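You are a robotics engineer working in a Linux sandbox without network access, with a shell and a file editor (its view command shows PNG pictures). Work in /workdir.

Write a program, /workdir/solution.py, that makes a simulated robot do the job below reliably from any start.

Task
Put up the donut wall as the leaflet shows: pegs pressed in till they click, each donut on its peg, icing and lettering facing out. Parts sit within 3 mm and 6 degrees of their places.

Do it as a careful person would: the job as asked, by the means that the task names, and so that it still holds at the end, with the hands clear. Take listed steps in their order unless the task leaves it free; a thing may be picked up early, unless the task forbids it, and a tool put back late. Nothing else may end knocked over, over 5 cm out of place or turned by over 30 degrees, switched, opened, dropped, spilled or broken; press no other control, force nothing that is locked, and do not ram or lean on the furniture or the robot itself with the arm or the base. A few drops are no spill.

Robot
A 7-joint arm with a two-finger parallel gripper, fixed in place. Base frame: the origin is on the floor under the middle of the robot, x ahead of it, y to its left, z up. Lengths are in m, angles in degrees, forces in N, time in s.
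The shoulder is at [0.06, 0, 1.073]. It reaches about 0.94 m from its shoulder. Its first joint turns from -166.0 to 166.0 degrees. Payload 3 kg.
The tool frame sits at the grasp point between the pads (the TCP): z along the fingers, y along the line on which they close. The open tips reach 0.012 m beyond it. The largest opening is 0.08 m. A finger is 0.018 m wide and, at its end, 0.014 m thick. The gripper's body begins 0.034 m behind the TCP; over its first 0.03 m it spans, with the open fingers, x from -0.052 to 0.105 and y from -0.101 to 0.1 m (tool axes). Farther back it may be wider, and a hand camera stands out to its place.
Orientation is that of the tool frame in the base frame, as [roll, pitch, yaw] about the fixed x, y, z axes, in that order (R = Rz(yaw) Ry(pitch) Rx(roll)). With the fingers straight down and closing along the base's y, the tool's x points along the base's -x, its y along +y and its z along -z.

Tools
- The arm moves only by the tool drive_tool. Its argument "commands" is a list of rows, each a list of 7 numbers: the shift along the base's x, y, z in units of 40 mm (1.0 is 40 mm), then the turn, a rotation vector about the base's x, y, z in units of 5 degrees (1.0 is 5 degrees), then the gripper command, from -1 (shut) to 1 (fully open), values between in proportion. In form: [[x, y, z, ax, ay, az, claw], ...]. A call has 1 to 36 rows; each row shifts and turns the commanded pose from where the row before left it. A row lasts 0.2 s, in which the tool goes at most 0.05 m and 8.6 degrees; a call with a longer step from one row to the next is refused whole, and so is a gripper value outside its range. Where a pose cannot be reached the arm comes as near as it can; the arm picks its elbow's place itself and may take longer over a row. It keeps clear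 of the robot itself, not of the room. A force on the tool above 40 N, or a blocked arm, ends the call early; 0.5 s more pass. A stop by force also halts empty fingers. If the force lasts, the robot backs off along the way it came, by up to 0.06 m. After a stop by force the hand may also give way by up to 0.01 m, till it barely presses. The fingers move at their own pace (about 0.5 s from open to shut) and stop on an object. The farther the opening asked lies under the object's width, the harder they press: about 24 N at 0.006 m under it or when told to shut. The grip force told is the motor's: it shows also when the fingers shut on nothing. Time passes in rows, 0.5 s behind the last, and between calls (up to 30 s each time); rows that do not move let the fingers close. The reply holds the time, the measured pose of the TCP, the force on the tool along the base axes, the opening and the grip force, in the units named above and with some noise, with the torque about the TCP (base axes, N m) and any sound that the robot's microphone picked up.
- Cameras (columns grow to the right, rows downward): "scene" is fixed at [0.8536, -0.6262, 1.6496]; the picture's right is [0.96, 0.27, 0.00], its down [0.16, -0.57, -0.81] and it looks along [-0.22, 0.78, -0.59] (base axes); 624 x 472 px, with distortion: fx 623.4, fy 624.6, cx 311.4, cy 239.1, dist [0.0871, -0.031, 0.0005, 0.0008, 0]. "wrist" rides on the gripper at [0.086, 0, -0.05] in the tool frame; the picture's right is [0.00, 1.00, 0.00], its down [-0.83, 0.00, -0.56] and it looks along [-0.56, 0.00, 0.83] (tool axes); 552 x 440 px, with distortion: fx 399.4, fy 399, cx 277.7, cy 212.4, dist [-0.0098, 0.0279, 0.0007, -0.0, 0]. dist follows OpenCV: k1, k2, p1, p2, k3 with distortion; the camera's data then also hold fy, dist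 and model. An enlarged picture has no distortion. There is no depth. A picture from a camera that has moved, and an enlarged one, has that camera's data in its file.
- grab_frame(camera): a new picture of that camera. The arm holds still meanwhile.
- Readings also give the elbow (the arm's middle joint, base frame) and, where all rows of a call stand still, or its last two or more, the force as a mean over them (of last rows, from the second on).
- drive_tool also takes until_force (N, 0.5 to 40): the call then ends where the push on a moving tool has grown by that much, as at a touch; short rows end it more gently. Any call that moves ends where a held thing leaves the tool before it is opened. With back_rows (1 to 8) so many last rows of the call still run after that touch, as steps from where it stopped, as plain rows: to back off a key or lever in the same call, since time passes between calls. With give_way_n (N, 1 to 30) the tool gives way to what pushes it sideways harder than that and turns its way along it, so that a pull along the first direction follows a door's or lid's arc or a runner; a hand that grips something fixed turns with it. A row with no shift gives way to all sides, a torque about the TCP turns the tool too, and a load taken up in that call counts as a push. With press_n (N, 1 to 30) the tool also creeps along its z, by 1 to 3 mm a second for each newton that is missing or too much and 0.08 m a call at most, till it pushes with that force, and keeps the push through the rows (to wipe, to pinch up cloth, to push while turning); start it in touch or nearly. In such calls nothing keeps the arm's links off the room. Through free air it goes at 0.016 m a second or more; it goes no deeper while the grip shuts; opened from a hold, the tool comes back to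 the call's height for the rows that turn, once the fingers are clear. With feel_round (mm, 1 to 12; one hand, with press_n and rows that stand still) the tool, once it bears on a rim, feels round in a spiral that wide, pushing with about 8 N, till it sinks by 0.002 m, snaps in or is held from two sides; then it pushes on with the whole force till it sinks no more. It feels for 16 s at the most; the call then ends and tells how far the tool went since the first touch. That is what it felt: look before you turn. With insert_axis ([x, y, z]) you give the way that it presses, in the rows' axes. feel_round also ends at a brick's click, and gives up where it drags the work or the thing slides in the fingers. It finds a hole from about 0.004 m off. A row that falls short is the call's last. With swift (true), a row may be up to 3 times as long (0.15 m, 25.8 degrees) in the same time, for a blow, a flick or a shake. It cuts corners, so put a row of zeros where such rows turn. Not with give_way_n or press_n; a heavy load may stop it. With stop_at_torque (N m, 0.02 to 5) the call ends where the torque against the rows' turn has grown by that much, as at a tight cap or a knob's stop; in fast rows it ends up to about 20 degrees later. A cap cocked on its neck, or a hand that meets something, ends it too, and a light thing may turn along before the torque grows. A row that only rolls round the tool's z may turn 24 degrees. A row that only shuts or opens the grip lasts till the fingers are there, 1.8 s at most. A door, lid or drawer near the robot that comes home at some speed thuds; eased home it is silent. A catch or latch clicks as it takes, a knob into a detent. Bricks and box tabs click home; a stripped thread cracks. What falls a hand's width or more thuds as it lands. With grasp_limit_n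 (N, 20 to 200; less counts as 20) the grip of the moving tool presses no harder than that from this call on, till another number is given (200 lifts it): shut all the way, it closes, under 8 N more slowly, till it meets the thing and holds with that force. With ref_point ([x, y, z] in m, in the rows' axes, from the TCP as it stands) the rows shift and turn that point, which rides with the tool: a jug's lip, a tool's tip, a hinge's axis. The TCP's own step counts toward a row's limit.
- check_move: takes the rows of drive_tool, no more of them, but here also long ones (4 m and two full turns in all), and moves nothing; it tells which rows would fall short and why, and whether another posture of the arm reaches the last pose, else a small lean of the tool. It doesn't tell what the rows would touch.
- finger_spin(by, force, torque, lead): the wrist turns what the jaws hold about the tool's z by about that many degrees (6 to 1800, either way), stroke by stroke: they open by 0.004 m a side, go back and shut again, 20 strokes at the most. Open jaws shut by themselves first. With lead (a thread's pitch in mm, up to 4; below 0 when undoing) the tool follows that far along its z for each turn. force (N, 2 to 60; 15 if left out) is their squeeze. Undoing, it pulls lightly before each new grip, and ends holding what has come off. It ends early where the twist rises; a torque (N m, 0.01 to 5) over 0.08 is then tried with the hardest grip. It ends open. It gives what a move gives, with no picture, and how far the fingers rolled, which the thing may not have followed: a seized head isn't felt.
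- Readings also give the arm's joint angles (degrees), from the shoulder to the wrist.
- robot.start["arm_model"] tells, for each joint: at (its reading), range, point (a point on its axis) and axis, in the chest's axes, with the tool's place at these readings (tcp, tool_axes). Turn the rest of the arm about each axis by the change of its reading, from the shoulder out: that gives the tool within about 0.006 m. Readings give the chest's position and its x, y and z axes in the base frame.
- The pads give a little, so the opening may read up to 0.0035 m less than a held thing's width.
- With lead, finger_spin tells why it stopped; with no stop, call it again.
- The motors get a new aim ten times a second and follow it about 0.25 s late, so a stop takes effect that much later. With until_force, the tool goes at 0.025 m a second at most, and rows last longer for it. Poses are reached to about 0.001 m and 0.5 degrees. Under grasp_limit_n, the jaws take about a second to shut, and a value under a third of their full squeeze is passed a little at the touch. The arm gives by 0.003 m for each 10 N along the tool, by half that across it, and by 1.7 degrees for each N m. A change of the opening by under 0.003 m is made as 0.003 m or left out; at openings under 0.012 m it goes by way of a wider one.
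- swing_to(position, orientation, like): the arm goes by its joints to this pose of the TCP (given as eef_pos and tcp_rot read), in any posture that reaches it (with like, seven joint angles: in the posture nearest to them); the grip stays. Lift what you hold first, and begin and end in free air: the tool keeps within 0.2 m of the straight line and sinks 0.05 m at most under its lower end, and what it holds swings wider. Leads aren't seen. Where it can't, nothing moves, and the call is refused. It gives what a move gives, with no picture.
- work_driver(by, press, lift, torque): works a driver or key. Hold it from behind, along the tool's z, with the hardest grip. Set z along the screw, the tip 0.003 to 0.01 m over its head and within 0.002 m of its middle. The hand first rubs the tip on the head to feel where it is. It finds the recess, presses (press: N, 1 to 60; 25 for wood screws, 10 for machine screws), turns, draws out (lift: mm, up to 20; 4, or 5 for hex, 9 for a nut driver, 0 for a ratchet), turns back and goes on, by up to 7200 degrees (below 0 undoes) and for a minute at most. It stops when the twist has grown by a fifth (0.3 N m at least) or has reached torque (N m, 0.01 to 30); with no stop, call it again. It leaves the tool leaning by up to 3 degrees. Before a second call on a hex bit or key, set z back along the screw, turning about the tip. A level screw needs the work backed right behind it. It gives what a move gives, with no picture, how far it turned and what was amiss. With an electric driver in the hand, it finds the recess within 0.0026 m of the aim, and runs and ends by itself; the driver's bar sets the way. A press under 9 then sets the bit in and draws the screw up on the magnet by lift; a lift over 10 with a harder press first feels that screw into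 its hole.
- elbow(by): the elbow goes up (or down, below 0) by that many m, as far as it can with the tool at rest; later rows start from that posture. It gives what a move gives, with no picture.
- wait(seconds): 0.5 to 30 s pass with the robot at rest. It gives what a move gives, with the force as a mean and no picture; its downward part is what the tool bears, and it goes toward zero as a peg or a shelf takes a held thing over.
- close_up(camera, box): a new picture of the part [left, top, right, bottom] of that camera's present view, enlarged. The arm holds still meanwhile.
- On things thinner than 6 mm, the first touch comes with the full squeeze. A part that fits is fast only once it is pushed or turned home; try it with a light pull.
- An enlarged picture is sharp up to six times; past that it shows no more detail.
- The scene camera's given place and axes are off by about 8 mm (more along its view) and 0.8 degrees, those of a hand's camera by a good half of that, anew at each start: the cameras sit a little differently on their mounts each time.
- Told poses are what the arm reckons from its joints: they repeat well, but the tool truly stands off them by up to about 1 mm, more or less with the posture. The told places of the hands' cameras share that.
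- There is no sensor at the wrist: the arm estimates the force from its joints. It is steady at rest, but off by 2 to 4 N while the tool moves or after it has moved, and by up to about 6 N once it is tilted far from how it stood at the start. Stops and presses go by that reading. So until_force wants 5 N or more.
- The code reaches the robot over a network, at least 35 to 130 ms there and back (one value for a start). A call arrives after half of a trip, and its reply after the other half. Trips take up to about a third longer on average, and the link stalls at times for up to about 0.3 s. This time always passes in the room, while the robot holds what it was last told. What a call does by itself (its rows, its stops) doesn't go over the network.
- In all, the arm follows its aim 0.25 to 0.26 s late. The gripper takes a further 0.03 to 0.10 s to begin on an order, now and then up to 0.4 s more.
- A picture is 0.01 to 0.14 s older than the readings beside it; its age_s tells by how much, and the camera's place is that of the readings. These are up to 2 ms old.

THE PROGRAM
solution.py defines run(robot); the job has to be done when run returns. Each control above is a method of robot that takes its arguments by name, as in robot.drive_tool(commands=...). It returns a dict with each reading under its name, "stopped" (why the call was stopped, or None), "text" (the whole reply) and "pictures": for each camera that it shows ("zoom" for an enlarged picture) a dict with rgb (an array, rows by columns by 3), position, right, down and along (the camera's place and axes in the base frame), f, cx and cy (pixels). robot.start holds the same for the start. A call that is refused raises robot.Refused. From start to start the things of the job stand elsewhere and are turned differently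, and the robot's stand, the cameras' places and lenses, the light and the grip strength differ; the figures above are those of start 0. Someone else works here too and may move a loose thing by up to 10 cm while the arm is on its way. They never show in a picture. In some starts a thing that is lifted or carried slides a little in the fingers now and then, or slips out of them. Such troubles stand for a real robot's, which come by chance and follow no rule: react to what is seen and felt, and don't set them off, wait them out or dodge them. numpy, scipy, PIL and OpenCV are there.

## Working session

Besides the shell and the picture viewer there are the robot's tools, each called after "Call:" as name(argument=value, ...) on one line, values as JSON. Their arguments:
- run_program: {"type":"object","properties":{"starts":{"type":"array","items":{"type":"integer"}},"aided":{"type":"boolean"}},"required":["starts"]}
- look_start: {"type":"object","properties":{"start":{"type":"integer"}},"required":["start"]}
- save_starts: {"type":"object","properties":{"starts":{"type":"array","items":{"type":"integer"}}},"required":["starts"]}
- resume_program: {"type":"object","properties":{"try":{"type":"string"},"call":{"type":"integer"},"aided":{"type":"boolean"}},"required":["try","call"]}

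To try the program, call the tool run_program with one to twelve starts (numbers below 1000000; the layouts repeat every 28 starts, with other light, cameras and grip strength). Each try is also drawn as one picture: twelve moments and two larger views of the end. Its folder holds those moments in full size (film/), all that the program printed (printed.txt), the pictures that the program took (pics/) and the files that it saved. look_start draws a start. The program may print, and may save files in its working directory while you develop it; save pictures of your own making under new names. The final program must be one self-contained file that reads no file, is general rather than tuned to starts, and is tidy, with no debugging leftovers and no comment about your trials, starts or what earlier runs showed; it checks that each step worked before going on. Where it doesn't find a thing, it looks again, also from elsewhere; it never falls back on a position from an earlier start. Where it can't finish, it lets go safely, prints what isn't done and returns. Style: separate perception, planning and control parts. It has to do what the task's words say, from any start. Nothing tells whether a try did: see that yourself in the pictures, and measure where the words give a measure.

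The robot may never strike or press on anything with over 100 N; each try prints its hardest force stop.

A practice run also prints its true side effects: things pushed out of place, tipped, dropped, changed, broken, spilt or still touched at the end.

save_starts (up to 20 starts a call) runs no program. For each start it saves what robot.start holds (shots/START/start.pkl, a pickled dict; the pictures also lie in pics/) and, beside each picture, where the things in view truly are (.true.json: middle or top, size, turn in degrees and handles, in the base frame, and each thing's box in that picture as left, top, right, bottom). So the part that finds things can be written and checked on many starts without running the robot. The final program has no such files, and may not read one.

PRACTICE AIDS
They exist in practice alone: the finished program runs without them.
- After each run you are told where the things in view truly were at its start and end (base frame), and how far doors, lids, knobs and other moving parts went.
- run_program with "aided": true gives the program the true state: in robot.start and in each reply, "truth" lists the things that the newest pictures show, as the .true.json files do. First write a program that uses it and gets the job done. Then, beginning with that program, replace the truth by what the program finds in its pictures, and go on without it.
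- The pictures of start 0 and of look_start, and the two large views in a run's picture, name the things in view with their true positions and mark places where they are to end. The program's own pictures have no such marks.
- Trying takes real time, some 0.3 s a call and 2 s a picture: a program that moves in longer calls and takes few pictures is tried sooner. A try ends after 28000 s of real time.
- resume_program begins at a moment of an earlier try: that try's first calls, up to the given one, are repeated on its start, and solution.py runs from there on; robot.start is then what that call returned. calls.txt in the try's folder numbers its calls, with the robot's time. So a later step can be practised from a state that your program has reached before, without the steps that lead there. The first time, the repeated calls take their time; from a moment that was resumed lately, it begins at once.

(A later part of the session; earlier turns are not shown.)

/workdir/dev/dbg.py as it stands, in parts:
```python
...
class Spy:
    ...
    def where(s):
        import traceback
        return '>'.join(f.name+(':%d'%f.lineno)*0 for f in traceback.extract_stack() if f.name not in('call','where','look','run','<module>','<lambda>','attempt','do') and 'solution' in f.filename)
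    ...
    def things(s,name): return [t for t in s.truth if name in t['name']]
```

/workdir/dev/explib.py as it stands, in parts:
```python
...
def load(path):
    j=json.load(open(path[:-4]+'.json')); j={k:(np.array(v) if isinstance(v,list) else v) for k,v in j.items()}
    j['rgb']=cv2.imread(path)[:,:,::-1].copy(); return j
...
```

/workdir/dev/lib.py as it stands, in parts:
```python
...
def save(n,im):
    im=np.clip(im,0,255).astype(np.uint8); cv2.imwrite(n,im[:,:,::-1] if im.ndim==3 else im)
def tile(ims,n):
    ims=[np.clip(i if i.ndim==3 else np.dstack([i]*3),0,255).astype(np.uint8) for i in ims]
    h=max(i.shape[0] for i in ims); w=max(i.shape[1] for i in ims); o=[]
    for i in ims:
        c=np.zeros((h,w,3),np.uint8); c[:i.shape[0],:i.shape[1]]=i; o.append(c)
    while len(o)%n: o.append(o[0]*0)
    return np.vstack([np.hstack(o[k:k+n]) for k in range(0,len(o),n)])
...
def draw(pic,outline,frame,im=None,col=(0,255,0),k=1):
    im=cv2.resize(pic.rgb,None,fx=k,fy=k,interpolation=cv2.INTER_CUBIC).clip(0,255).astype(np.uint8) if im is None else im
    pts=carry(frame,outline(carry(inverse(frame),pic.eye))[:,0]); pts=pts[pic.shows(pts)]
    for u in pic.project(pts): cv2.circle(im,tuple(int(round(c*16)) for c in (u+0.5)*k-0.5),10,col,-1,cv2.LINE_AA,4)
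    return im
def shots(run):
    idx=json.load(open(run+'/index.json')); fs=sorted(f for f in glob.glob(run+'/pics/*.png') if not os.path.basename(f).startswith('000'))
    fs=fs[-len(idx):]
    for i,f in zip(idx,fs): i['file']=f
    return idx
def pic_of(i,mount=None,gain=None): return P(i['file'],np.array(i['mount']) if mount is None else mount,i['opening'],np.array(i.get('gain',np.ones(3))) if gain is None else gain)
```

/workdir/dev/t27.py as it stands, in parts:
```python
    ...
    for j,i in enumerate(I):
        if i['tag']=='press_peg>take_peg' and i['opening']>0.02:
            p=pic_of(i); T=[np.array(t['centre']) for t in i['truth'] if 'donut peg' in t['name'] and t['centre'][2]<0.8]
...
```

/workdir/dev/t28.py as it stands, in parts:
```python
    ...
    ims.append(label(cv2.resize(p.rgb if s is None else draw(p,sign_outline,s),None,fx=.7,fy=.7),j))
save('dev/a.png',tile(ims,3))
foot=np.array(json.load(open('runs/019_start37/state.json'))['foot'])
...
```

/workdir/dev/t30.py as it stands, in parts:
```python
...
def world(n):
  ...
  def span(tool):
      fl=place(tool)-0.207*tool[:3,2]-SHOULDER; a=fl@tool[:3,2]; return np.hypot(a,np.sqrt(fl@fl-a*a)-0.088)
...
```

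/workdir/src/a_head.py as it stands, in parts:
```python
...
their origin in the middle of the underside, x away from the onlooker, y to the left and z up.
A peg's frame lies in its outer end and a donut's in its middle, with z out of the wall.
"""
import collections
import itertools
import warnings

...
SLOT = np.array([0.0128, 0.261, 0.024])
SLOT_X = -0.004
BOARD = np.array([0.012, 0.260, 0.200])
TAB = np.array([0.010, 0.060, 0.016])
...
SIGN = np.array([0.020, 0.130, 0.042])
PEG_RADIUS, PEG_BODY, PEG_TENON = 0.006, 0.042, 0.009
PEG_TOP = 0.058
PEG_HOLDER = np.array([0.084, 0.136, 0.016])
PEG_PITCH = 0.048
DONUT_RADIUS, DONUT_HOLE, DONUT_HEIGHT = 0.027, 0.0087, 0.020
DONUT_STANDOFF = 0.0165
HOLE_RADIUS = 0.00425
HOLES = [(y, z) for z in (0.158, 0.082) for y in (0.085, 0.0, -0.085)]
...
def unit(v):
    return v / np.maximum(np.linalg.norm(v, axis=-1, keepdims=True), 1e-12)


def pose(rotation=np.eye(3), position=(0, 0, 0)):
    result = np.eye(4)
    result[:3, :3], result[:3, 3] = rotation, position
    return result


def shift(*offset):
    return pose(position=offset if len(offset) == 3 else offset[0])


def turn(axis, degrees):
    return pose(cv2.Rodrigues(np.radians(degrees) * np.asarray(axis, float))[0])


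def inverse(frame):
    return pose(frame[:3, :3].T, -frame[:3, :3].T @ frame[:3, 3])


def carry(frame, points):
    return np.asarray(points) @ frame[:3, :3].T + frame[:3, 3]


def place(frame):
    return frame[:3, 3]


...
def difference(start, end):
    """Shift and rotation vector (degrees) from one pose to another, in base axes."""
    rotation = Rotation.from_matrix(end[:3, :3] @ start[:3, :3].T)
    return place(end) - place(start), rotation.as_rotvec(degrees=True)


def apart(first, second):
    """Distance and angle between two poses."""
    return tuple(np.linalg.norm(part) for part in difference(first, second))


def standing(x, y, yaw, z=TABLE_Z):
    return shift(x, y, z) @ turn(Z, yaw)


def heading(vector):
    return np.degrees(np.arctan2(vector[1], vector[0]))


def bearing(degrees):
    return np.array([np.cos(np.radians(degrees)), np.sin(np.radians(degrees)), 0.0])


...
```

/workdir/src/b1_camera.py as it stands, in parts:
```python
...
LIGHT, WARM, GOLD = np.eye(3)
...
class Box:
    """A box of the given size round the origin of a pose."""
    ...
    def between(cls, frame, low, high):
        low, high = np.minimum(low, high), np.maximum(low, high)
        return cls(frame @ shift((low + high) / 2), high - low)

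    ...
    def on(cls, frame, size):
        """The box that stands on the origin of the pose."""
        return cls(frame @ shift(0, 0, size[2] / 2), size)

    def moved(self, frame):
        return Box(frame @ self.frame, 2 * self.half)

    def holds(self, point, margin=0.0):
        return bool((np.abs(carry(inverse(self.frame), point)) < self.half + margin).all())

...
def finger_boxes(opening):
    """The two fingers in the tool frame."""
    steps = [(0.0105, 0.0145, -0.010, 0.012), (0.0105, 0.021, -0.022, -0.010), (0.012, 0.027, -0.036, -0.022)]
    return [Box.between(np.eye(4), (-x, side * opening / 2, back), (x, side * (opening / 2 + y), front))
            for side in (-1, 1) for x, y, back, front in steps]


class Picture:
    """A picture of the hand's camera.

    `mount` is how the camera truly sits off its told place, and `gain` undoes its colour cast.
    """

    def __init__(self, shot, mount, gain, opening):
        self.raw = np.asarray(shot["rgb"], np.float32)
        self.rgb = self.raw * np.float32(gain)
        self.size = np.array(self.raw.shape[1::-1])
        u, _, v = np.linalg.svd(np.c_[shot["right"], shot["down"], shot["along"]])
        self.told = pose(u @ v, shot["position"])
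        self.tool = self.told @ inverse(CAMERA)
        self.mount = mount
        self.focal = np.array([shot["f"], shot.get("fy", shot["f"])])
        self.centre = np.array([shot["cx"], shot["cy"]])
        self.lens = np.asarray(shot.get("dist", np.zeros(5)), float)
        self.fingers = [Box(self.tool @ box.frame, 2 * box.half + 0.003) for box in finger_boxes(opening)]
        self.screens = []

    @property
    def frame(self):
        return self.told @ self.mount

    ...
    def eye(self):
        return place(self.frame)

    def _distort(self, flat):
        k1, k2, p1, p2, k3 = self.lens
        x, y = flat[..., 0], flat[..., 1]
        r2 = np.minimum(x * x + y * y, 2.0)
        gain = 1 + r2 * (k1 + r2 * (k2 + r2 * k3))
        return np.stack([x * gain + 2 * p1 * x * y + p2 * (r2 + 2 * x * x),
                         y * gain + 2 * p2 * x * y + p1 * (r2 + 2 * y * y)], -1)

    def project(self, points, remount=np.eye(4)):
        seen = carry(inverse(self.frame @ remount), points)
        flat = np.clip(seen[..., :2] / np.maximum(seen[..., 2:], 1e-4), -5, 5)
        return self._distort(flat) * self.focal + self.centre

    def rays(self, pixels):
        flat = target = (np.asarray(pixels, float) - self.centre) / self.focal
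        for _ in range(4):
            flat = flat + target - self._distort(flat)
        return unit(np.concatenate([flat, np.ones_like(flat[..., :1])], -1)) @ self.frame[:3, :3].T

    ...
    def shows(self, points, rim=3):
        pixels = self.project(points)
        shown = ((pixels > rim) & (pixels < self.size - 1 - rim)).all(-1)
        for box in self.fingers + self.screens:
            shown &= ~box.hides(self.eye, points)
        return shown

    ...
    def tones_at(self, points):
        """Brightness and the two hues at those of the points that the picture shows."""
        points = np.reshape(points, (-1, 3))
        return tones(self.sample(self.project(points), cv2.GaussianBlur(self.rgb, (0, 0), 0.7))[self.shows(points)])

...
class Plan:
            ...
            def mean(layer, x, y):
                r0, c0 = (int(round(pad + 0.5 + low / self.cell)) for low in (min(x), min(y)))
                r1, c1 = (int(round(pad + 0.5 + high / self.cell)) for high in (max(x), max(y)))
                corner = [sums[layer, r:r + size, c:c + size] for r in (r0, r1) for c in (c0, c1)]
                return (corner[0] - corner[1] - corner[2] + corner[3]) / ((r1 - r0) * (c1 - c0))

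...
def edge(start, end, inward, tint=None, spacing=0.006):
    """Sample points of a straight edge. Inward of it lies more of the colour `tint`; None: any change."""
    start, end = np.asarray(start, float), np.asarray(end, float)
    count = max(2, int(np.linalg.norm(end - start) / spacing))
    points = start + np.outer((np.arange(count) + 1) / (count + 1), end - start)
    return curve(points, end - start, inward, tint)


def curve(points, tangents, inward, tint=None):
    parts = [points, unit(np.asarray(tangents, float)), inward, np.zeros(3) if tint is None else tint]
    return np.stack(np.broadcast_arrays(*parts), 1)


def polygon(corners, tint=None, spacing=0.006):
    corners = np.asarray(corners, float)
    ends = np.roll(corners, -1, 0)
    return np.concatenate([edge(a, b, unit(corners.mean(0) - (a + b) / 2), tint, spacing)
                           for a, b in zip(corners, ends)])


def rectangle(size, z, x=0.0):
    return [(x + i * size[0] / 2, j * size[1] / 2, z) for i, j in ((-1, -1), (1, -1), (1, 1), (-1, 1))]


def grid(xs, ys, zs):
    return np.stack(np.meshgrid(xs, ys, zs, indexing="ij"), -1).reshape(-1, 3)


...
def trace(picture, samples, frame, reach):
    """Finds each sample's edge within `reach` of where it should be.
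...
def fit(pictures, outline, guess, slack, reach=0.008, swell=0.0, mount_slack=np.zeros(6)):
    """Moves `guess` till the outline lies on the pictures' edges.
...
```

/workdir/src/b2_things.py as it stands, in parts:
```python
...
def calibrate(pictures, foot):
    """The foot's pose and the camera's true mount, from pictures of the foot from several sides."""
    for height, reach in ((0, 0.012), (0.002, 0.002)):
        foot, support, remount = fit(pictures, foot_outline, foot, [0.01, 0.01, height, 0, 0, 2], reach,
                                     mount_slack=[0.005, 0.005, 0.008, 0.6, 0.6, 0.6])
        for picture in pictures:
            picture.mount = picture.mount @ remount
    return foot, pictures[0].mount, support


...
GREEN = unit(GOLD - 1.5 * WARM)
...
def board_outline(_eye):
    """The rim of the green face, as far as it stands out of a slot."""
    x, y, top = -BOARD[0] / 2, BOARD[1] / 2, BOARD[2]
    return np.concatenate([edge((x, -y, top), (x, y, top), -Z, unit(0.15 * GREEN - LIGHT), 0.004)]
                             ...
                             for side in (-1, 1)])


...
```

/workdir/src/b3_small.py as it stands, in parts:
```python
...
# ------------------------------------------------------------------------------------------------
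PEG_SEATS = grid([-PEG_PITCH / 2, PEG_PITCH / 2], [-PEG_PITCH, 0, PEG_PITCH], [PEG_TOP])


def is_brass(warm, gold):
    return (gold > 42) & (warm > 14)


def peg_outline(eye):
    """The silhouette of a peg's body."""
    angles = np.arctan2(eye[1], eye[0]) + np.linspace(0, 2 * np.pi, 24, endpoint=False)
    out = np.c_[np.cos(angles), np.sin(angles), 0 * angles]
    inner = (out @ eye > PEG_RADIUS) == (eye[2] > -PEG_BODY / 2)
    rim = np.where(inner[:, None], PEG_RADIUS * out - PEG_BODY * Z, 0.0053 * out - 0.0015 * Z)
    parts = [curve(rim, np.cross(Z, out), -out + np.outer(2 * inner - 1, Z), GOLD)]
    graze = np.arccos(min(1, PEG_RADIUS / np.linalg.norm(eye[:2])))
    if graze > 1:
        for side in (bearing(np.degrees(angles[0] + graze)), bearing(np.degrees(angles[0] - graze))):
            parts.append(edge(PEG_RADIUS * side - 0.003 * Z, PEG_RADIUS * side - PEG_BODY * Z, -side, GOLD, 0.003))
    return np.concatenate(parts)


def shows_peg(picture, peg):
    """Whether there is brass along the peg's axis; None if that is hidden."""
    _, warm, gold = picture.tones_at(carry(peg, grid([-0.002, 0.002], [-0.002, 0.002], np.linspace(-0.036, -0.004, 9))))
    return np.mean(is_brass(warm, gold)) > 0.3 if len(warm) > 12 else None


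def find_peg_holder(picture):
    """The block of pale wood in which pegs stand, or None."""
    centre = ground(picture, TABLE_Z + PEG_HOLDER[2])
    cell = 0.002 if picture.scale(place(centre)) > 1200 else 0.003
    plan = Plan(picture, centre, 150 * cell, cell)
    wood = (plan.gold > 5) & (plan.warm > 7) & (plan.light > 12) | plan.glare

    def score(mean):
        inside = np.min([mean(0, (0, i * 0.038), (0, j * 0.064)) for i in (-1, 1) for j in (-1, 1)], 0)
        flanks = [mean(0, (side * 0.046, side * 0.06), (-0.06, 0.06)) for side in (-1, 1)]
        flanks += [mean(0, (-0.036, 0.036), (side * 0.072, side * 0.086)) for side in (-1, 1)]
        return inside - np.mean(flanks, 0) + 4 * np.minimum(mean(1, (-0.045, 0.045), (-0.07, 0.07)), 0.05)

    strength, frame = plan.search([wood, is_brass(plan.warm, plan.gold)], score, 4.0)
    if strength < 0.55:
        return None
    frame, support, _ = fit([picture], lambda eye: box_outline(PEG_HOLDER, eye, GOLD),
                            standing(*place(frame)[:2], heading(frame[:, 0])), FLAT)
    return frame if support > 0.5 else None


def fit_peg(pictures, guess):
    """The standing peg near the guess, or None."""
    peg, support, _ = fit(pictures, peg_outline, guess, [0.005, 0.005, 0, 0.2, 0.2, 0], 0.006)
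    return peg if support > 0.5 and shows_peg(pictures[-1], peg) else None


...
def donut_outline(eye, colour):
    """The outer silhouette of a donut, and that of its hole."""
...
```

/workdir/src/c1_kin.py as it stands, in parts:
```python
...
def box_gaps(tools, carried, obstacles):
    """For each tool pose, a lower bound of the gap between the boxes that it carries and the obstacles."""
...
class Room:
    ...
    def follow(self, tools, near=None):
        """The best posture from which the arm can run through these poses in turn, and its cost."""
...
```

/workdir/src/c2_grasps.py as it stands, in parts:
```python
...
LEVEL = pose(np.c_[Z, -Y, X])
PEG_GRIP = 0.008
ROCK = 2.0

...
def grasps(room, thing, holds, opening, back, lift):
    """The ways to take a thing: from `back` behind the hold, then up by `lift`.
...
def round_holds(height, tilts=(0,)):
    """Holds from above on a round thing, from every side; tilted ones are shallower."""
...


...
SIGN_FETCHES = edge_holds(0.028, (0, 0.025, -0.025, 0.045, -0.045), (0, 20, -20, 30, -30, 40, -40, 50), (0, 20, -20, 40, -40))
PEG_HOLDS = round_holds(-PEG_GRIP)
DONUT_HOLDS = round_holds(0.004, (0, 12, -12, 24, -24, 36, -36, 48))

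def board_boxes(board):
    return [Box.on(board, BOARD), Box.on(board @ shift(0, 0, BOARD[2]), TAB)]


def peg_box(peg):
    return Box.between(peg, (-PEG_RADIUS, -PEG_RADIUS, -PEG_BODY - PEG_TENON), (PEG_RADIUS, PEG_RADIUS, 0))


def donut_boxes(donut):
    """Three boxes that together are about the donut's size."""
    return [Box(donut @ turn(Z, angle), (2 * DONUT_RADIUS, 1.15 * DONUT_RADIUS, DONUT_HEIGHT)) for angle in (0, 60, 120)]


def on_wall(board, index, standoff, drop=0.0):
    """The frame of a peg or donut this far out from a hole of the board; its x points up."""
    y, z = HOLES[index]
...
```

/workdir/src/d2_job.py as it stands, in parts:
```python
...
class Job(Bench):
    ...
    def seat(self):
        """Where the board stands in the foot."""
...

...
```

```bash
cd /workdir && cat > dev/t31.py <<'E'
A=sys_argv=__import__('sys').argv[1:]; __import__('sys').argv=['x']
exec(open('/workdir/dev/t30.py').read())
rng=np.random.default_rng(0)
for n in map(int,A):
  room,foot,sign=world(n); res=[]
  N=150000
  P_=np.c_[rng.uniform(-.055,.055,N),rng.uniform(.03,.039,N),rng.choice([90,-90],N),rng.uniform(-50,50,N),rng.uniform(-30,55,N),rng.uniform(-40,40,N)]
  Rm=(Rotation.from_euler('z',(P_[:,2]+P_[:,3])[:,None],degrees=True)*Rotation.from_euler('x',180,degrees=True)*Rotation.from_euler('YX',P_[:,4:6],degrees=True)).as_matrix()
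  H=np.zeros((N,4,4)); H[:,:3,:3]=Rm; H[:,1,3]=P_[:,0]; H[:,2,3]=P_[:,1]; H[:,3,3]=1
  T=sign@H; fl=T[:,:3,3]-0.207*T[:,:3,2]-SHOULDER; a=(fl*T[:,:3,2]).sum(1); span=np.hypot(a,np.sqrt((fl*fl).sum(1)-a*a)-0.088)
  k=np.flatnonzero(span<0.7172)[:6000]
  gaps={nm:box_gaps(T[k],HAND_BOXES+finger_boxes(0.07),b) for nm,b in room.things.items() if nm in('table','foot','sign','leaflet')}
  print(n,len(k),{nm:round((g>0.002).mean(),2) for nm,g in gaps.items()})
  G=grasps(room,sign,[(0,H[i]) for i in k],0.07,0.05,0.05)
  for g in G[:400]:
      j,c=room.follow(g.tools)
      if j is not None:
          i=k[np.argmin(np.abs(H[k]-g.hold).sum((1,2)))]; o,h,sd,sk,t,r=P_[i]; res.append((round(abs(sk)*0.7+abs(r)+abs(t)*0.3+abs(o)*200+g.cost*20),round(o*1000),round(h*1000),sd,round(sk),round(t),round(r),round(span[i],4),round(g.cost,2)))
  print(len(G),len(res)); [print('  ',*x) for x in sorted(res)[:14]]
E
time python dev/t31.py 9 14
```

```text
9 5289 {'table': np.float64(0.27), 'foot': np.float64(0.1), 'leaflet': np.float64(1.0), 'sign': np.float64(0.48)}
120 103
   49 -17 36 90.0 -16 36 -22 0.717 0.09
   49 -15 39 90.0 -15 38 -23 0.716 0.07
   49 -5 37 90.0 -11 34 -28 0.7166 0.1
   51 -20 38 90.0 -17 30 -23 0.7167 0.13
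   51 -3 38 90.0 -3 35 -32 0.7171 0.31
   52 -22 38 90.0 -19 32 -21 0.7165 0.15
   52 -7 36 90.0 -11 36 -29 0.7158 0.16
   53 -25 38 90.0 -21 36 -19 0.7155 0.16
   54 -15 36 90.0 -22 34 -21 0.7171 0.22
   54 -1 39 90.0 -10 32 -32 0.7149 0.22
   55 -1 38 90.0 -15 32 -30 0.7156 0.27
   56 -30 37 90.0 -22 36 -18 0.7149 0.28
   56 -29 37 90.0 -22 43 -15 0.7165 0.36
   56 -26 34 90.0 -24 32 -19 0.7172 0.24
14 3071 {'table': np.float64(0.29), 'foot': np.float64(0.33), 'leaflet': np.float64(0.37), 'sign': np.float64(0.45)}
122 41
   55 -51 39 90.0 17 35 20 0.7158 0.13
   56 -48 38 90.0 20 34 20 0.7164 0.12
   58 -41 35 90.0 22 34 20 0.717 0.2
   60 -28 38 90.0 11 28 28 0.7171 0.52
   61 -48 35 90.0 19 33 21 0.7164 0.35
   62 -52 36 90.0 16 36 21 0.7156 0.42
   62 -52 39 -90.0 16 -22 -27 0.7147 0.34
   62 -43 37 90.0 15 26 26 0.7166 0.46
   63 -49 36 90.0 20 34 22 0.714 0.36
   63 -49 37 90.0 11 32 25 0.7159 0.57
   63 -40 37 90.0 24 33 22 0.7146 0.31
   64 -55 36 90.0 30 37 15 0.7138 0.33
   64 -51 36 -90.0 17 -25 -26 0.7151 0.46
   65 -53 34 90.0 27 31 19 0.715 0.34
real	0m3.183s
user	0m3.132s
sys	0m0.180s
```

```bash
cd /workdir && python - <<'E'
import re
s=open('src/a_head.py').read()
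s=s.replace("A peg's frame lies in its outer end and a donut's in its middle, with z out of the wall.","A peg's frame lies in its shoulder and a donut's in its middle, with z out of the wall.")
s=s.replace("PEG_TOP = 0.058\n","")
s=s.replace("DONUT_STANDOFF = 0.0165\n","DONUT_STANDOFF, DONUT_SAG = 0.0165, 0.0027\n")
s=s.rstrip('\n')+'''


def on_wall(board, index, standoff=0.0, sag=0.0):
    """The frame of a peg or donut this far out from a hole of the board; its x points up."""
    y, z = HOLES[index]
    return board @ pose(np.c_[Z, Y, -X], (-BOARD[0] / 2 - standoff, y, z - sag))


'''
open('src/a_head.py','w').write(s)

s=open('src/c2_grasps.py').read()
s=re.sub(r'def on_wall.*?\n\n\n','',s,flags=re.S,count=1)
s=re.sub(r'def board_boxes.*?(?=def upright_hold)','',s,flags=re.S,count=1)
s=s.replace("PEG_HOLDS = round_holds(-PEG_GRIP)","PEG_HOLDS = round_holds(PEG_BODY - 0.008)").replace("PEG_GRIP = 0.008\n","")
open('src/c2_grasps.py','w').write(s)

s=open('src/b1_camera.py').read()
s=s.replace('''class Picture:
''','''def board_boxes(board):
    return [Box.on(board, BOARD), Box.on(board @ shift(0, 0, BOARD[2]), TAB)]


def peg_box(peg):
    return Box.between(peg, (-PEG_RADIUS, -PEG_RADIUS, -PEG_TENON), (PEG_RADIUS, PEG_RADIUS, PEG_BODY))


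def donut_boxes(donut):
    """Three boxes that together are about the donut's size."""
    return [Box(donut @ turn(Z, angle), (2 * DONUT_RADIUS, 1.15 * DONUT_RADIUS, DONUT_HEIGHT)) for angle in (0, 60, 120)]


class Picture:
''')
s=s.replace('''    def _distort(self, flat):''','''    def behind(self, boxes, margin=0.002):
        """The same picture, in which these boxes count as hiding the view too."""
        other = copy.copy(self)
        other.screens = self.screens + [box.grown(margin) for box in boxes]
        return other

    def _distort(self, flat):''')
s=s.replace('''    def holds(self, point''','''    def grown(self, margin):
        return Box(self.frame, 2 * (self.half + margin))

    def holds(self, point''')
s=s.replace('''        self.fingers = [Box(self.tool @ box.frame, 2 * box.half + 0.003) for box in finger_boxes(opening)]
        self.screens = []
''','''        self.screens = [box.moved(self.tool).grown(0.0015) for box in finger_boxes(opening)]
''').replace("for box in self.fingers + self.screens:","for box in self.screens:")
s=s.replace('''def polygon(''','''def part_outline(outline, frame, eye):
    """The edge samples of a part that has this pose in the thing."""
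    samples = outline(carry(inverse(frame), eye))
    samples[:, :3] = samples[:, :3] @ frame[:3, :3].T
    samples[:, 0] += place(frame)
    return samples


def polygon(''')
open('src/b1_camera.py','w').write(s)
s=open('src/a_head.py').read().replace("import collections\n","import collections\nimport copy\n"); open('src/a_head.py','w').write(s)

s=open('src/b3_small.py').read()
s=s.replace("[-PEG_PITCH, 0, PEG_PITCH], [PEG_TOP])","[-PEG_PITCH, 0, PEG_PITCH], [PEG_HOLDER[2]])")
a=s.index('def peg_outline'); b=s.index('def find_peg_holder')
s=s[:a]+'''def peg_outline(eye):
    """The silhouette of a peg's body."""
    angles = np.arctan2(eye[1], eye[0]) + np.linspace(0, 2 * np.pi, 24, endpoint=False)
    out = np.c_[np.cos(angles), np.sin(angles), 0 * angles]
    inner = (out @ eye > PEG_RADIUS) == (eye[2] > PEG_BODY / 2)
    rim = np.where(inner[:, None], PEG_RADIUS * out, 0.0053 * out + (PEG_BODY - 0.0015) * Z)
    parts = [curve(rim, np.cross(Z, out), -out + np.outer(2 * inner - 1, Z), BRASS)]
    graze = np.arccos(min(1, PEG_RADIUS / np.linalg.norm(eye[:2])))
    if graze > 1:
        for side in (bearing(np.degrees(angles[0] + graze)), bearing(np.degrees(angles[0] - graze))):
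            parts.append(edge(PEG_RADIUS * side + (PEG_BODY - 0.003) * Z, PEG_RADIUS * side, -side, BRASS, 0.003))
    return np.concatenate(parts)


def shows_peg(picture, peg):
    """Whether there is brass along the peg's axis; None if that is hidden."""
    _, warm, gold = picture.tones_at(carry(peg, grid([-0.002, 0.002], [-0.002, 0.002], np.linspace(0.012, 0.038, 9))))
    return bool(np.mean(is_brass(warm, gold)) > 0.5) if len(warm) > 12 else None


'''+s[b:]
s=s.replace("\n\n\ndef is_brass","\nBRASS = unit(GOLD + 0.5 * WARM)\n\n\ndef is_brass")
a=s.index('def fit_peg'); b=s.index('# ---',a)
s=s[:a]+'''def fit_peg(picture, guess, offset, tilt):
    """The peg that is at most about so far off and so tilted from the guess, or None."""
    peg, support, _ = fit([picture], peg_outline, guess, [offset, offset, 0, tilt, tilt, 0], 0.006, swell=1.0)
    return peg if support > 0.55 and shows_peg(picture, peg) else None


'''+s[b:]
open('src/b3_small.py','w').write(s)
E
cat > src/b4_wall.py <<'E'


# ------------------------------------------------------------------------------------------------
# Perception: the wall as it goes up
# ------------------------------------------------------------------------------------------------
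def wall_outline(eye, empty_holes, bare_pegs):
    """The edges of the board in its slot, of its empty holes, and of its pegs near their shoulders."""
    x, y = -BOARD[0] / 2, BOARD[1] / 2
    parts = [board_outline(eye), edge((x - 0.0004, -y, SLOT[2]), (x - 0.0004, y, SLOT[2]), Z, unit(0.15 * GREEN - LIGHT), 0.004)]
    out = np.array([(0, *bearing(angle)[:2]) for angle in np.arange(0, 360, 22.5)])
    parts += [curve((x, *HOLES[index]) + HOLE_RADIUS * out, np.cross(X, out), -out, WARM) for index in empty_holes]
    for index in bare_pegs:
        samples = part_outline(peg_outline, on_wall(np.eye(4), index), eye)
        parts.append(samples[samples[:, 0, 0] > x - 0.012])
    return np.concatenate(parts)


def fit_wall(picture, guess, empty_holes=(), bare_pegs=(), lean=1.5):
    """The seated board's pose as this picture has it, or None."""
    board, support, _ = fit([picture], lambda eye: wall_outline(eye, empty_holes, bare_pegs), guess,
                            [0.0015, 0.0015, 0.0015, 0.25, lean, 0.3], 0.007)
    return board if support > 0.5 else None


def aligned(picture, seen, board):
    """The picture with its camera moved so that the board, seen at one pose, is at the other."""
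    other = copy.copy(picture)
    other.told = board @ inverse(seen) @ picture.told
    return other
E
sed -i '/^def holes_outline/,/^$/d' src/b2_things.py; sed -n 55,68p src/b2_things.py
cat > dev/t32.py <<'E'
exec(open('/workdir/dev/lib.py').read())
import re
# wall fits in check pictures and in the pictures before a donut
def tr(i,name): return [t for t in i['truth'] if name in t['name']]
for r in sorted(glob.glob('runs/019*')):
    I=shots(r); foot=np.array(json.load(open(r+'/state.json'))['foot']); seat=foot@shift(SLOT_X,0,0.008); sign=[Box.on(seat@shift(0,0,BOARD[2]),SIGN)]
    for j,i in enumerate(I):
        if i['tag'].startswith('check_wall'):
            p=pic_of(i).behind(sign,0.004); D=[t for t in tr(i,'ring') if t['centre'][2]>0.8]; G=[t for t in tr(i,'donut peg') if t['centre'][2]>0.8]
            if G: p=p.behind([peg_box(on_wall(seat,k)) for k in range(6)])
            if D: p=p.behind([b for k in range(6) for b in donut_boxes(on_wall(seat,k,0.0165,0.003))])
            b,sup,_=fit([p],lambda e:wall_outline(e,[] if G else range(6),[]),seat,[0.0015,0.0015,0.0015,0.25,1.5,0.3],0.007)
            f=tr(i,'marble')[0]['centre']; tl=[np.degrees(((np.array(t['centre'])-f)@seat[:3,0]+0.004)/h) for t,h in ((tr(i,'sign')[0],0.21),(tr(i,'peg board')[0],0.096))]
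            d=difference(np.eye(4),inverse(seat)@b); print(r[-2:],j,len(G),len(D),'%.2f'%sup,(d[0]*1000).round(1),d[1].round(1),'true lean',np.round(tl,1))
E
python dev/t32.py
```

```text
GREEN = unit(GOLD - 1.5 * WARM)
CREAM = unit(GOLD - WARM)


def is_green(warm, gold):
    return (gold > 22) & (warm < 6)


def board_outline(_eye):
    """The rim of the green face, as far as it stands out of a slot."""
    x, y, top = -BOARD[0] / 2, BOARD[1] / 2, BOARD[2]
    return np.concatenate([edge((x, -y, top), (x, y, top), -Z, unit(0.15 * GREEN - LIGHT), 0.004)]
                          + [edge((x, side * y, 0.03), (x, side * y, top), -side * Y, unit(0.4 * GREEN - LIGHT), 0.004)
                             for side in (-1, 1)])
28 18 0 0 0.92 [ 0.9 -0.  -1.9] [0.  0.2 0.1] true lean [ 0.1 -0.1]
28 45 6 0 1.00 [ 0.6  0.  -1.7] [-0.  -0.1  0. ] true lean [-0.3 -0.1]
28 106 6 5 1.00 [ 1.6 -0.7 -1.6] [-0.1 -1.1 -0.1] true lean [-1. -1.]
29 16 0 0 0.96 [ 0.6  0.6 -2.4] [-0.1  0.1 -0.1] true lean [-0.1 -0.1]
29 43 5 0 0.99 [ 0.2  0.7 -2.2] [-0.2  0.1 -0.1] true lean [-0.1 -0.1]
29 97 5 4 1.00 [ 0.7  0.4 -2.2] [-0.1 -1.1 -0.1] true lean [-1.2 -1.4]
30 16 0 0 0.95 [ 0.6 -0.6 -2. ] [ 0.   0.2 -0. ] true lean [0.1 0.3]
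30 43 6 0 1.00 [ 0.6 -0.8 -2. ] [ 0. -0. -0.] true lean [-0.3 -0.1]
30 96 6 6 1.00 [ 0.7 -0.8 -1.8] [ 0.  -0.4 -0. ] true lean [-0.5 -0.6]
31 16 0 0 0.91 [ 0.   0.8 -1.7] [ 0.1  0.3 -0. ] true lean [ 0.1 -0.1]
31 43 6 0 1.00 [ 1.3  1.5 -1. ] [-0.  -0.4 -0. ] true lean [-0.3 -0.1]
32 16 0 0 0.95 [ 0.5 -1.1 -1.4] [0.1 0.1 0. ] true lean [-0.1 -0.1]
32 43 6 0 1.00 [ 0.6 -1.2 -1.5] [ 0.2 -0.   0.1] true lean [-0.3 -0.1]
32 96 6 5 1.00 [ 0.5 -1.2 -1.6] [ 0.1 -1.3  0.1] true lean [-1.6 -1.8]
33 16 0 0 0.96 [ 0.3 -0.7 -1.3] [0.  0.2 0. ] true lean [-0.1 -0.1]
33 43 6 0 0.99 [ 0.5 -0.5 -1.1] [-0.  0. -0.] true lean [-0.3 -0.6]
33 87 6 5 1.00 [ 1.  -0.1 -1.3] [ 0.1 -1.1  0.1] true lean [-1.2 -1.4]
34 22 0 0 0.90 [ 0.6 -0.4 -1.5] [0.  0.1 0. ] true lean [-0.1 -0.1]
34 49 6 0 1.00 [ 0.4 -0.5 -1. ] [ 0.1 -0.2 -0. ] true lean [-0.3 -0.6]
35 16 0 0 0.96 [ 1.  -1.1 -2.3] [-0.1 -0.1  0. ] true lean [0.1 0.3]
```

```bash
cd /workdir && cat > dev/t33.py <<'E'
exec(open('/workdir/dev/lib.py').read())
out=np.array([(0, *bearing(angle)[:2]) for angle in np.arange(0, 360, 22.5)]); x=-0.006
def holes(e,K=range(6)): return np.concatenate([curve((x, *HOLES[k]) + HOLE_RADIUS * out, np.cross(X, out), -out, WARM) for k in K])
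def resid(p,b,S):
    pts,found,n,c=trace(p,S,b,0.002)
    if len(c)<5: return np.nan
    r=p.rays(found); L=carry(inverse(b),p.eye); d=r@b[:3,:3]; hit=L+d*((x-L[0])/d[:,0])[:,None]
    return np.median((hit-pts)@S[0,2])*1000
ims=[]
for r in sorted(glob.glob('runs/019*'))[:8]:
    I=shots(r); foot=np.array(json.load(open(r+'/state.json'))['foot']); seat=foot@shift(SLOT_X,0,0.008); sign=[Box.on(seat@shift(0,0,BOARD[2]),SIGN)]
    C=[i for i in I if i['tag'].startswith('check_wall')][:1]+[i for i in I if i['tag']=='press_peg'][:1]
    for i in C:
        p=pic_of(i).behind(sign,0.004)
        b,sup,_=fit([p],holes,seat,[0.004,0.004,0.004,0.2,0.2,0.2],0.005,1.0)
        T=unit(0.15 * GREEN - LIGHT); S_=unit(0.4 * GREEN - LIGHT)
        E=[edge((x,-.13,.2),(x,.13,.2),-Z,T,.004),edge((x,.13,.03),(x,.13,.2),-Y,S_,.004),edge((x,-.13,.03),(x,-.13,.2),Y,S_,.004),edge((x,-.13,.024),(x,.13,.024),Z,T,.004)]
        print(r[-2:],i['tag'][:8],'%.2f'%sup,(place(inverse(seat)@b)*1000).round(1),'inward top,left,right,base',np.round([resid(p,b,e) for e in E],2))
    if r[-2:] in('30','33'): ims.append(draw(p,lambda e:wall_outline(e,range(6),[]),b,k=2)[:620,:640])
save('dev/a.png',tile(ims,2))
E
python dev/t33.py
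```

```text
28 check_wa 0.92 [ 2.1 -0.5 -1.1] inward top,left,right,base [ 0.37 -0.38  0.14 -3.32]
28 press_pe 0.66 [ 1.7 -1.2 -0.6] inward top,left,right,base [-0.    0.03   nan -3.15]
29 check_wa 0.99 [ 1.2  0.4 -1.5] inward top,left,right,base [ 0.43 -0.12  0.33 -2.58]
29 press_pe 0.72 [ 2.1 -0.3 -1. ] inward top,left,right,base [-0.15  0.06   nan -3.06]
30 check_wa 1.00 [ 2.3 -0.8 -1.9] inward top,left,right,base [-0.07 -0.49 -0.17 -3.44]
30 press_pe 0.77 [ 1.3 -1.6 -0.9] inward top,left,right,base [-0.13 -0.01   nan -3.39]
31 check_wa 0.97 [ 1.5  0.7 -1.7] inward top,left,right,base [ 0.23 -0.51 -0.42 -3.17]
31 press_pe 0.72 [ 1.7  0.9 -0.9] inward top,left,right,base [-0.15  0.13   nan -3.29]
32 check_wa 0.99 [ 1.8 -1.5 -1.2] inward top,left,right,base [ 0.01 -0.52  0.04 -3.05]
32 press_pe 0.73 [ 1.6 -2.5 -0.8] inward top,left,right,base [-0.32 -0.05   nan -3.15]
33 check_wa 0.99 [ 1.6 -1.2 -1.1] inward top,left,right,base [-0.05 -0.46 -0.04 -2.95]
33 press_pe 0.72 [ 1.5 -0.8 -1.2] inward top,left,right,base [-0.06  0.03   nan -2.74]
34 check_wa 0.96 [ 2.  -0.7 -0.6] inward top,left,right,base [ 0.19 -0.33  0.22 -3.69]
34 press_pe 0.73 [ 2.1 -0.7 -0.2] inward top,left,right,base [-0.1   0.08   nan -3.4 ]
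35 check_wa 0.97 [ 1.8 -1.5 -2.1] inward top,left,right,base [ 0.25 -0.41  0.07 -2.17]
35 press_pe 0.72 [ 1.8 -1.9 -0.8] inward top,left,right,base [-0.18  0.08   nan -2.27]
```

View /workdir/dev/a.png

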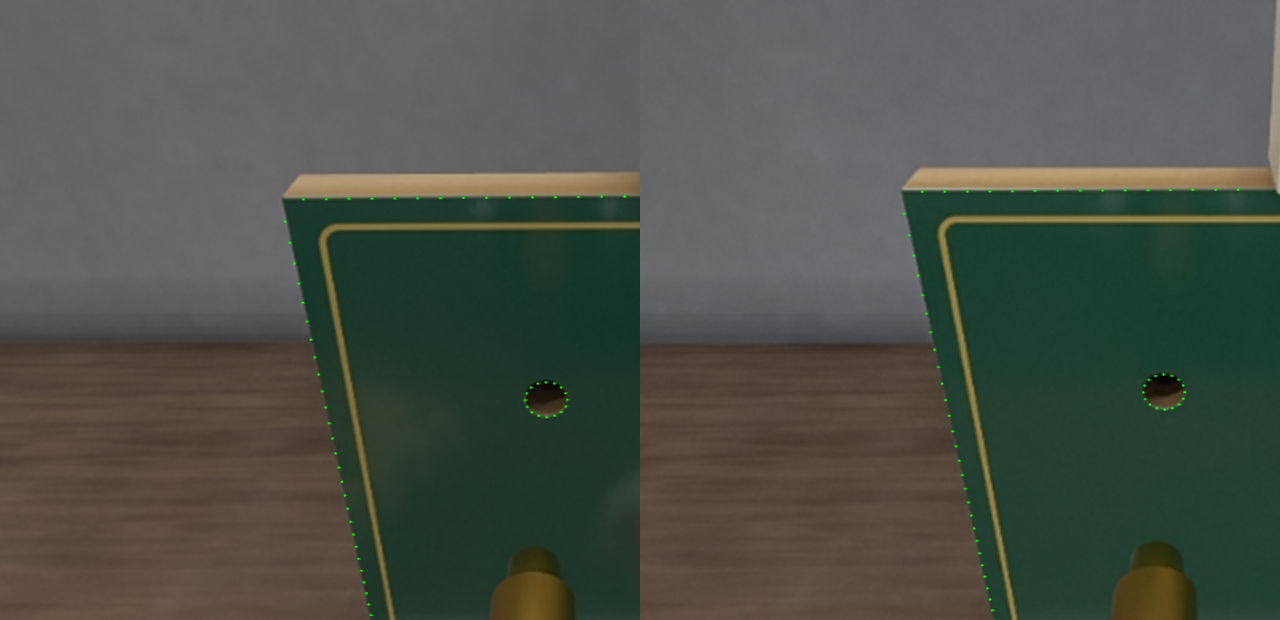

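```bash
cd /workdir && cat > dev/t34.py <<'E'
exec(open('/workdir/dev/lib.py').read())
ims=[]
for r in ('runs/019_start30','runs/019_start33'):
    I=shots(r); foot=np.array(json.load(open(r+'/state.json'))['foot']); seat=foot@shift(SLOT_X,0,0.008)
    i=[i for i in I if i['tag']=='press_peg'][6]; p=pic_of(i)
    im=draw(p,lambda e:wall_outline(e,[3,4,5],[]),seat,k=2); im=draw(p,foot_outline,foot,im,(255,0,0),2)
    ims.append(im[200:800,400:1040])
save('dev/a.png',tile(ims,2))
E
python dev/t34.py
```

```text
(no output)
```

View /workdir/dev/a.png

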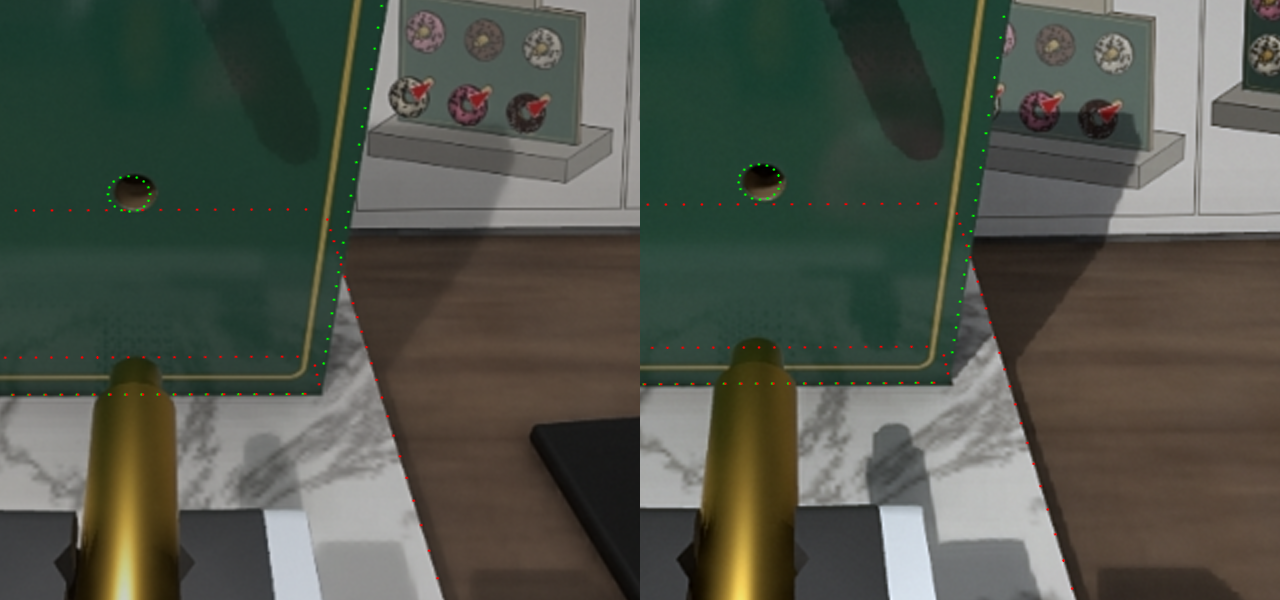

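```bash
cd /workdir && cat > dev/t35.py <<'E'
exec(open('/workdir/dev/lib.py').read())
def fo(_e):
    S=polygon(rectangle(SLOT, FOOT[2], SLOT_X), LIGHT, 0.004); S[:,2]*=-1
    return np.concatenate([polygon(rectangle(FOOT, FOOT[2]), LIGHT),S])
def resid(p,b,S):
    pts,found,n,c=trace(p,S,b,0.002)
    if len(c)<5: return np.nan
    return np.median(((found-p.project(carry(b,pts)))*n).sum(1))
for r in sorted(glob.glob('runs/019*'))[:8]:
    I=shots(r); foot=np.array(json.load(open(r+'/state.json'))['foot']); m=np.array(I[-1]['mount']); g=np.array(I[-1]['gain'])
    C=[I[0]]+[i for i in I if i['tag']=='calibrate_camera']
    out=[]
    for sw in (0,1.0):
        Ps=[pic_of(i,m,g) for i in C]
        f,sup,rm=fit(Ps,fo,foot,[0.01,0.01,0.002,0,0,2],0.002,sw,[0.005,0.005,0.008,0.6,0.6,0.6])
        for p in Ps: p.mount=m@rm
        O=polygon(rectangle(FOOT, FOOT[2]), LIGHT); S=fo(0)[len(O):]
        seat=f@shift(SLOT_X,0,0.008); seat0=standing(*place(seat)[:2],heading(seat[:,0]),0.748); B=[]
        for i in [i for i in I if i['tag'].startswith('check_wall')][:1]+[i for i in I if i['tag']=='press_peg'][:1]:
            p=pic_of(i,m@rm,g).behind([Box.on(seat@shift(0,0,BOARD[2]),SIGN)],0.004)
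            b,_,_=fit([p],lambda e:wall_outline(e,range(6),[]),seat0,[0.003,0.003,0.003,0.25,1.5,0.3],0.007); B.append((place(inverse(seat0)@b@shift(0,0,0.12))*1000-[0,0,120]).round(1))
        print(r[-2:],sw,'dm',(place(rm)*1000).round(1),'m',(place(m@rm)*1000).round(1),'fz %.1f'%((f[2,3]-.74)*1000),'outer',np.nanmean([resid(p,f,O) for p in Ps]).round(2),'slot',np.nanmean([resid(p,f,S) for p in Ps]).round(2),*B)
E
python dev/t35.py
```

```text
28 0 dm [-0. -0.  0.] m [-0.6  2.4  2.6] fz -0.9 outer -0.01 slot -0.13 [ 1.3 -0.1 -1.9] [ 0.1 -0.8 -0.8]
28 1.0 dm [ 0.1  0.  -0.3] m [-0.5  2.4  2.3] fz -0.9 outer -0.1 slot -0.12 [ 1.1 -0.1 -1.7] [-0.1 -0.9 -0.7]
29 0 dm [-0.  0.  0.] m [-2.4  0.1 -5.8] fz -1.5 outer 0.02 slot -0.13 [ 0.9  0.8 -2.4] [ 1.1  0.3 -1.3]
29 1.0 dm [ 0.   0.  -0.2] m [-2.4  0.1 -6. ] fz -1.5 outer -0.05 slot -0.13 [ 0.8  0.8 -2.3] [ 0.9  0.3 -1.2]
30 0 dm [0. 0. 0.] m [ 4.2 -2.2  4.1] fz -1.2 outer -0.0 slot -0.08 [ 1.  -0.7 -2. ] [ 0.  -1.5 -1.3]
30 1.0 dm [-0.  -0.  -0.1] m [ 4.2 -2.2  3.9] fz -1.2 outer -0.04 slot -0.07 [ 0.9 -0.7 -1.9] [-0.1 -1.5 -1.2]
31 0 dm [-0.  0.  0.] m [0.7 0.5 4.2] fz 0.0 outer -0.01 slot -0.21 [ 0.6  0.6 -1.7] [ 0.1  1.4 -1.3]
31 1.0 dm [ 0.  -0.1 -0.4] m [0.7 0.4 3.8] fz 0.0 outer -0.13 slot -0.21 [ 0.3  0.7 -1.4] [-0.2  1.4 -1. ]
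32 0 dm [0. 0. 0.] m [-1.6  0.7 -6.2] fz -0.4 outer -0.01 slot -0.09 [ 0.8 -1.4 -1.4] [ 0.4 -2.2 -1. ]
32 1.0 dm [-0.   0.  -0.1] m [-1.6  0.7 -6.4] fz -0.5 outer -0.05 slot -0.09 [ 0.7 -1.4 -1.3] [ 0.3 -2.2 -1. ]
33 0 dm [0. 0. 0.] m [ 5.4 -0.2  3.9] fz -0.7 outer 0.0 slot -0.12 [ 0.8 -0.7 -1.3] [ 0.5 -0.4 -1.5]
33 1.0 dm [-0.  -0.  -0.2] m [ 5.3 -0.2  3.7] fz -0.7 outer -0.05 slot -0.12 [ 0.7 -0.7 -1.2] [ 0.4 -0.4 -1.4]
34 0 dm [-0.  0. -0.] m [-0.2  1.9 -1.7] fz -0.3 outer -0.0 slot -0.08 [ 0.8 -0.4 -1.5] [ 0.3 -0.4 -0.5]
34 1.0 dm [-0.   0.  -0.2] m [-0.2  1.9 -1.9] fz -0.3 outer -0.07 slot -0.07 [ 0.7 -0.4 -1.4] [ 0.2 -0.4 -0.4]
35 0 dm [0. 0. 0.] m [ 2.8 -0.1 -1.5] fz -0.5 outer -0.08 slot -0.42 [ 0.9 -0.9 -2.3] [ 1.  -1.3 -1.2]
35 1.0 dm [-0.1  0.  -0.8] m [ 2.7 -0.1 -2.4] fz -0.5 outer -0.34 slot -0.41 [ 0.4 -0.9 -1.7] [ 0.4 -1.3 -0.7]
```

```bash
cd /workdir && python - <<'E'
s=open('src/b2_things.py').read()
s=s.replace('''    return np.concatenate([polygon(rectangle(FOOT, FOOT[2]), LIGHT),
                           polygon(rectangle(SLOT, FOOT[2], SLOT_X), -LIGHT, 0.004)])''','''    slot = polygon(rectangle(SLOT, FOOT[2], SLOT_X), LIGHT, 0.004)
    slot[:, 2] *= -1
    return np.concatenate([polygon(rectangle(FOOT, FOOT[2]), LIGHT), slot])''')
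s=s.replace("0, 0, 2], reach,\n","0, 0, 2], reach, swell=1.0,\n")
open('src/b2_things.py','w').write(s)
E
cat > dev/t36.py <<'E'
exec(open('/workdir/dev/lib.py').read())
def tr(i,name): return [t for t in i['truth'] if name in t['name']]
ims=[];E=[]
for r in sorted(glob.glob('runs/019*')):
    I=shots(r); foot=np.array(json.load(open(r+'/state.json'))['foot']); seat=foot@shift(SLOT_X,0,0.008); sign=[Box.on(seat@shift(0,0,BOARD[2]),SIGN)]
    i=I[-1]
    if not i['tag'].startswith('check_wall'): continue
    p=pic_of(i).behind(sign,0.004); pegs=[peg_box(on_wall(seat,k)) for k in range(6)]
    b=fit_wall(p.behind(pegs+[b for k in range(6) for b in donut_boxes(on_wall(seat,k,0.0165,0.003))]),seat)
    im=None
    for k in range(6):
        home=on_wall(b,k,DONUT_STANDOFF,DONUT_SAG)
        D=[t for t in tr(i,'ring') if apart(shift(t['centre']),home)[0]<0.015]; G=[t for t in tr(i,'donut peg') if apart(shift(t['centre']),home)[0]<0.015]
        if not D or not G: continue
        q=p.behind([Box.between(on_wall(b,k),(-.006,-.006,.024),(.006,.006,.042))]+[x for m in range(6) if m!=k for x in donut_boxes(on_wall(b,m,0.0165,0.003))],0.001)
        d,sup,_=fit([q],lambda e:donut_outline(e,ICINGS[k]),home,[0.0004,0.001,0.005,6,3,0],0.006,float(sys.argv[1]))
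        im=draw(q,lambda e:donut_outline(e,ICINGS[k]),d,im,k=2)
        df=difference(np.eye(4),inverse(home)@d); ts=(np.array(D[0]['centre'])-G[0]['centre'])@home[:3,:3]*1000; ty=(D[0]['yaw']-heading(seat[:,1])+90)%180-90
        E.append((df[0][2]*1000-ts[2],df[1][0]-ty,k))
        print(r[-2:],k,ICINGS[k][:5],'%.2f'%sup,'out %.1f true %.1f'%(df[0][2]*1000,ts[2]),'yaw %.1f true %.1f'%(df[1][0],ty),'pitch %.1f'%df[1][1],D[0]['tilt'],'sag',ts[0].round(1),'peg',(G[0]['yaw']-heading(seat[:,1])+45)%90//1-45,G[0]['tilt'])
    if r[-2:] in('30','32'): ims.append(im[100:600,200:900])
print(np.mean(E,0),np.std(E,0)); save('dev/a.png',tile(ims,2))
E
python dev/t36.py 0 | tail -1; python dev/t36.py 1
```

```text
[1.2165 0.1764 2.64  ] [ 0.7264 13.2689  1.7636]
28 0 pink 0.88 out 0.5 true -1.4 yaw -2.8 true -0.1 pitch -1.4 93 sag -3.0 peg -2.0 93
28 1 brown 0.62 out 1.4 true -0.7 yaw 2.0 true -6.1 pitch -1.8 94 sag -2.0 peg 1.0 94
28 3 white 0.69 out 1.5 true -1.4 yaw 3.5 true 18.9 pitch 0.6 94 sag -3.0 peg 4.0 94
28 4 pink 0.94 out -1.4 true -2.8 yaw 0.2 true 0.9 pitch -1.3 91 sag -2.1 peg -1.0 91
28 5 brown 0.75 out -0.2 true -2.1 yaw -0.6 true 4.9 pitch -1.2 94 sag -3.0 peg -1.0 94
29 1 brown 0.86 out 3.0 true 1.5 yaw -0.8 true -2.2 pitch 1.7 92 sag -3.0 peg 2.0 93
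29 2 white 0.93 out 1.4 true -0.7 yaw -1.8 true 9.8 pitch -1.0 94 sag -3.0 peg -27.0 94
29 4 pink 0.66 out 3.6 true 2.2 yaw -0.3 true -60.2 pitch -2.7 94 sag -3.0 peg -3.0 95
29 5 brown 0.89 out 1.3 true 0.8 yaw -0.9 true 8.8 pitch -2.2 93 sag -3.0 peg -3.0 93
30 0 pink 0.93 out -0.3 true -1.4 yaw 0.4 true 3.2 pitch -0.5 91 sag -2.0 peg -1.0 91
30 1 brown 0.86 out 0.5 true -1.4 yaw -1.7 true 0.2 pitch 1.2 92 sag -2.0 peg -2.0 92
30 2 white 0.98 out -0.1 true -0.7 yaw 0.6 true -5.8 pitch 0.7 91 sag -3.0 peg 0.0 91
30 3 white 0.94 out -2.2 true -2.8 yaw 1.7 true 0.2 pitch 0.5 91 sag -3.0 peg 0.0 91
30 4 pink 0.94 out -2.4 true -2.8 yaw 2.8 true -0.8 pitch 0.3 91 sag -3.0 peg 0.0 91
30 5 brown 0.79 out -2.0 true -1.4 yaw -1.3 true 0.2 pitch -3.9 91 sag -3.0 peg -37.0 91
32 0 pink 0.95 out 0.3 true -0.6 yaw -0.4 true 3.1 pitch -1.4 93 sag -3.0 peg -2.0 93
32 2 white 0.93 out 1.1 true 0.1 yaw 0.2 true 9.1 pitch 0.1 93 sag -3.0 peg -13.0 93
32 3 white 0.88 out -2.0 true -2.8 yaw 0.5 true -0.9 pitch -1.9 94 sag -3.1 peg -10.0 94
32 4 pink 0.87 out -2.6 true -2.8 yaw 1.0 true 10.1 pitch -2.5 93 sag -2.1 peg -1.0 93
32 5 brown 0.90 out -1.6 true -2.1 yaw -3.0 true 1.1 pitch -4.3 95 sag -2.0 peg -1.0 95
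33 0 pink 0.93 out 0.8 true -0.6 yaw -3.1 true -2.9 pitch -2.4 94 sag -3.0 peg -2.0 94
33 1 brown 0.88 out -0.2 true -2.1 yaw -1.3 true -3.9 pitch -1.2 94 sag -3.0 peg 4.0 94
33 2 white 1.00 out -1.9 true -3.5 yaw 0.0 true 5.1 pitch -0.4 92 sag -2.1 peg -26.0 92
33 4 pink 0.83 out 5.7 true 4.3 yaw -0.4 true 1.1 pitch -2.2 94 sag -1.9 peg 1.0 94
33 5 brown 0.75 out -0.4 true -2.1 yaw 0.9 true -3.9 pitch -4.3 94 sag -3.0 peg 0.0 94
[1.2493 0.2163 2.64  ] [ 0.7386 13.3689  1.7636]
```

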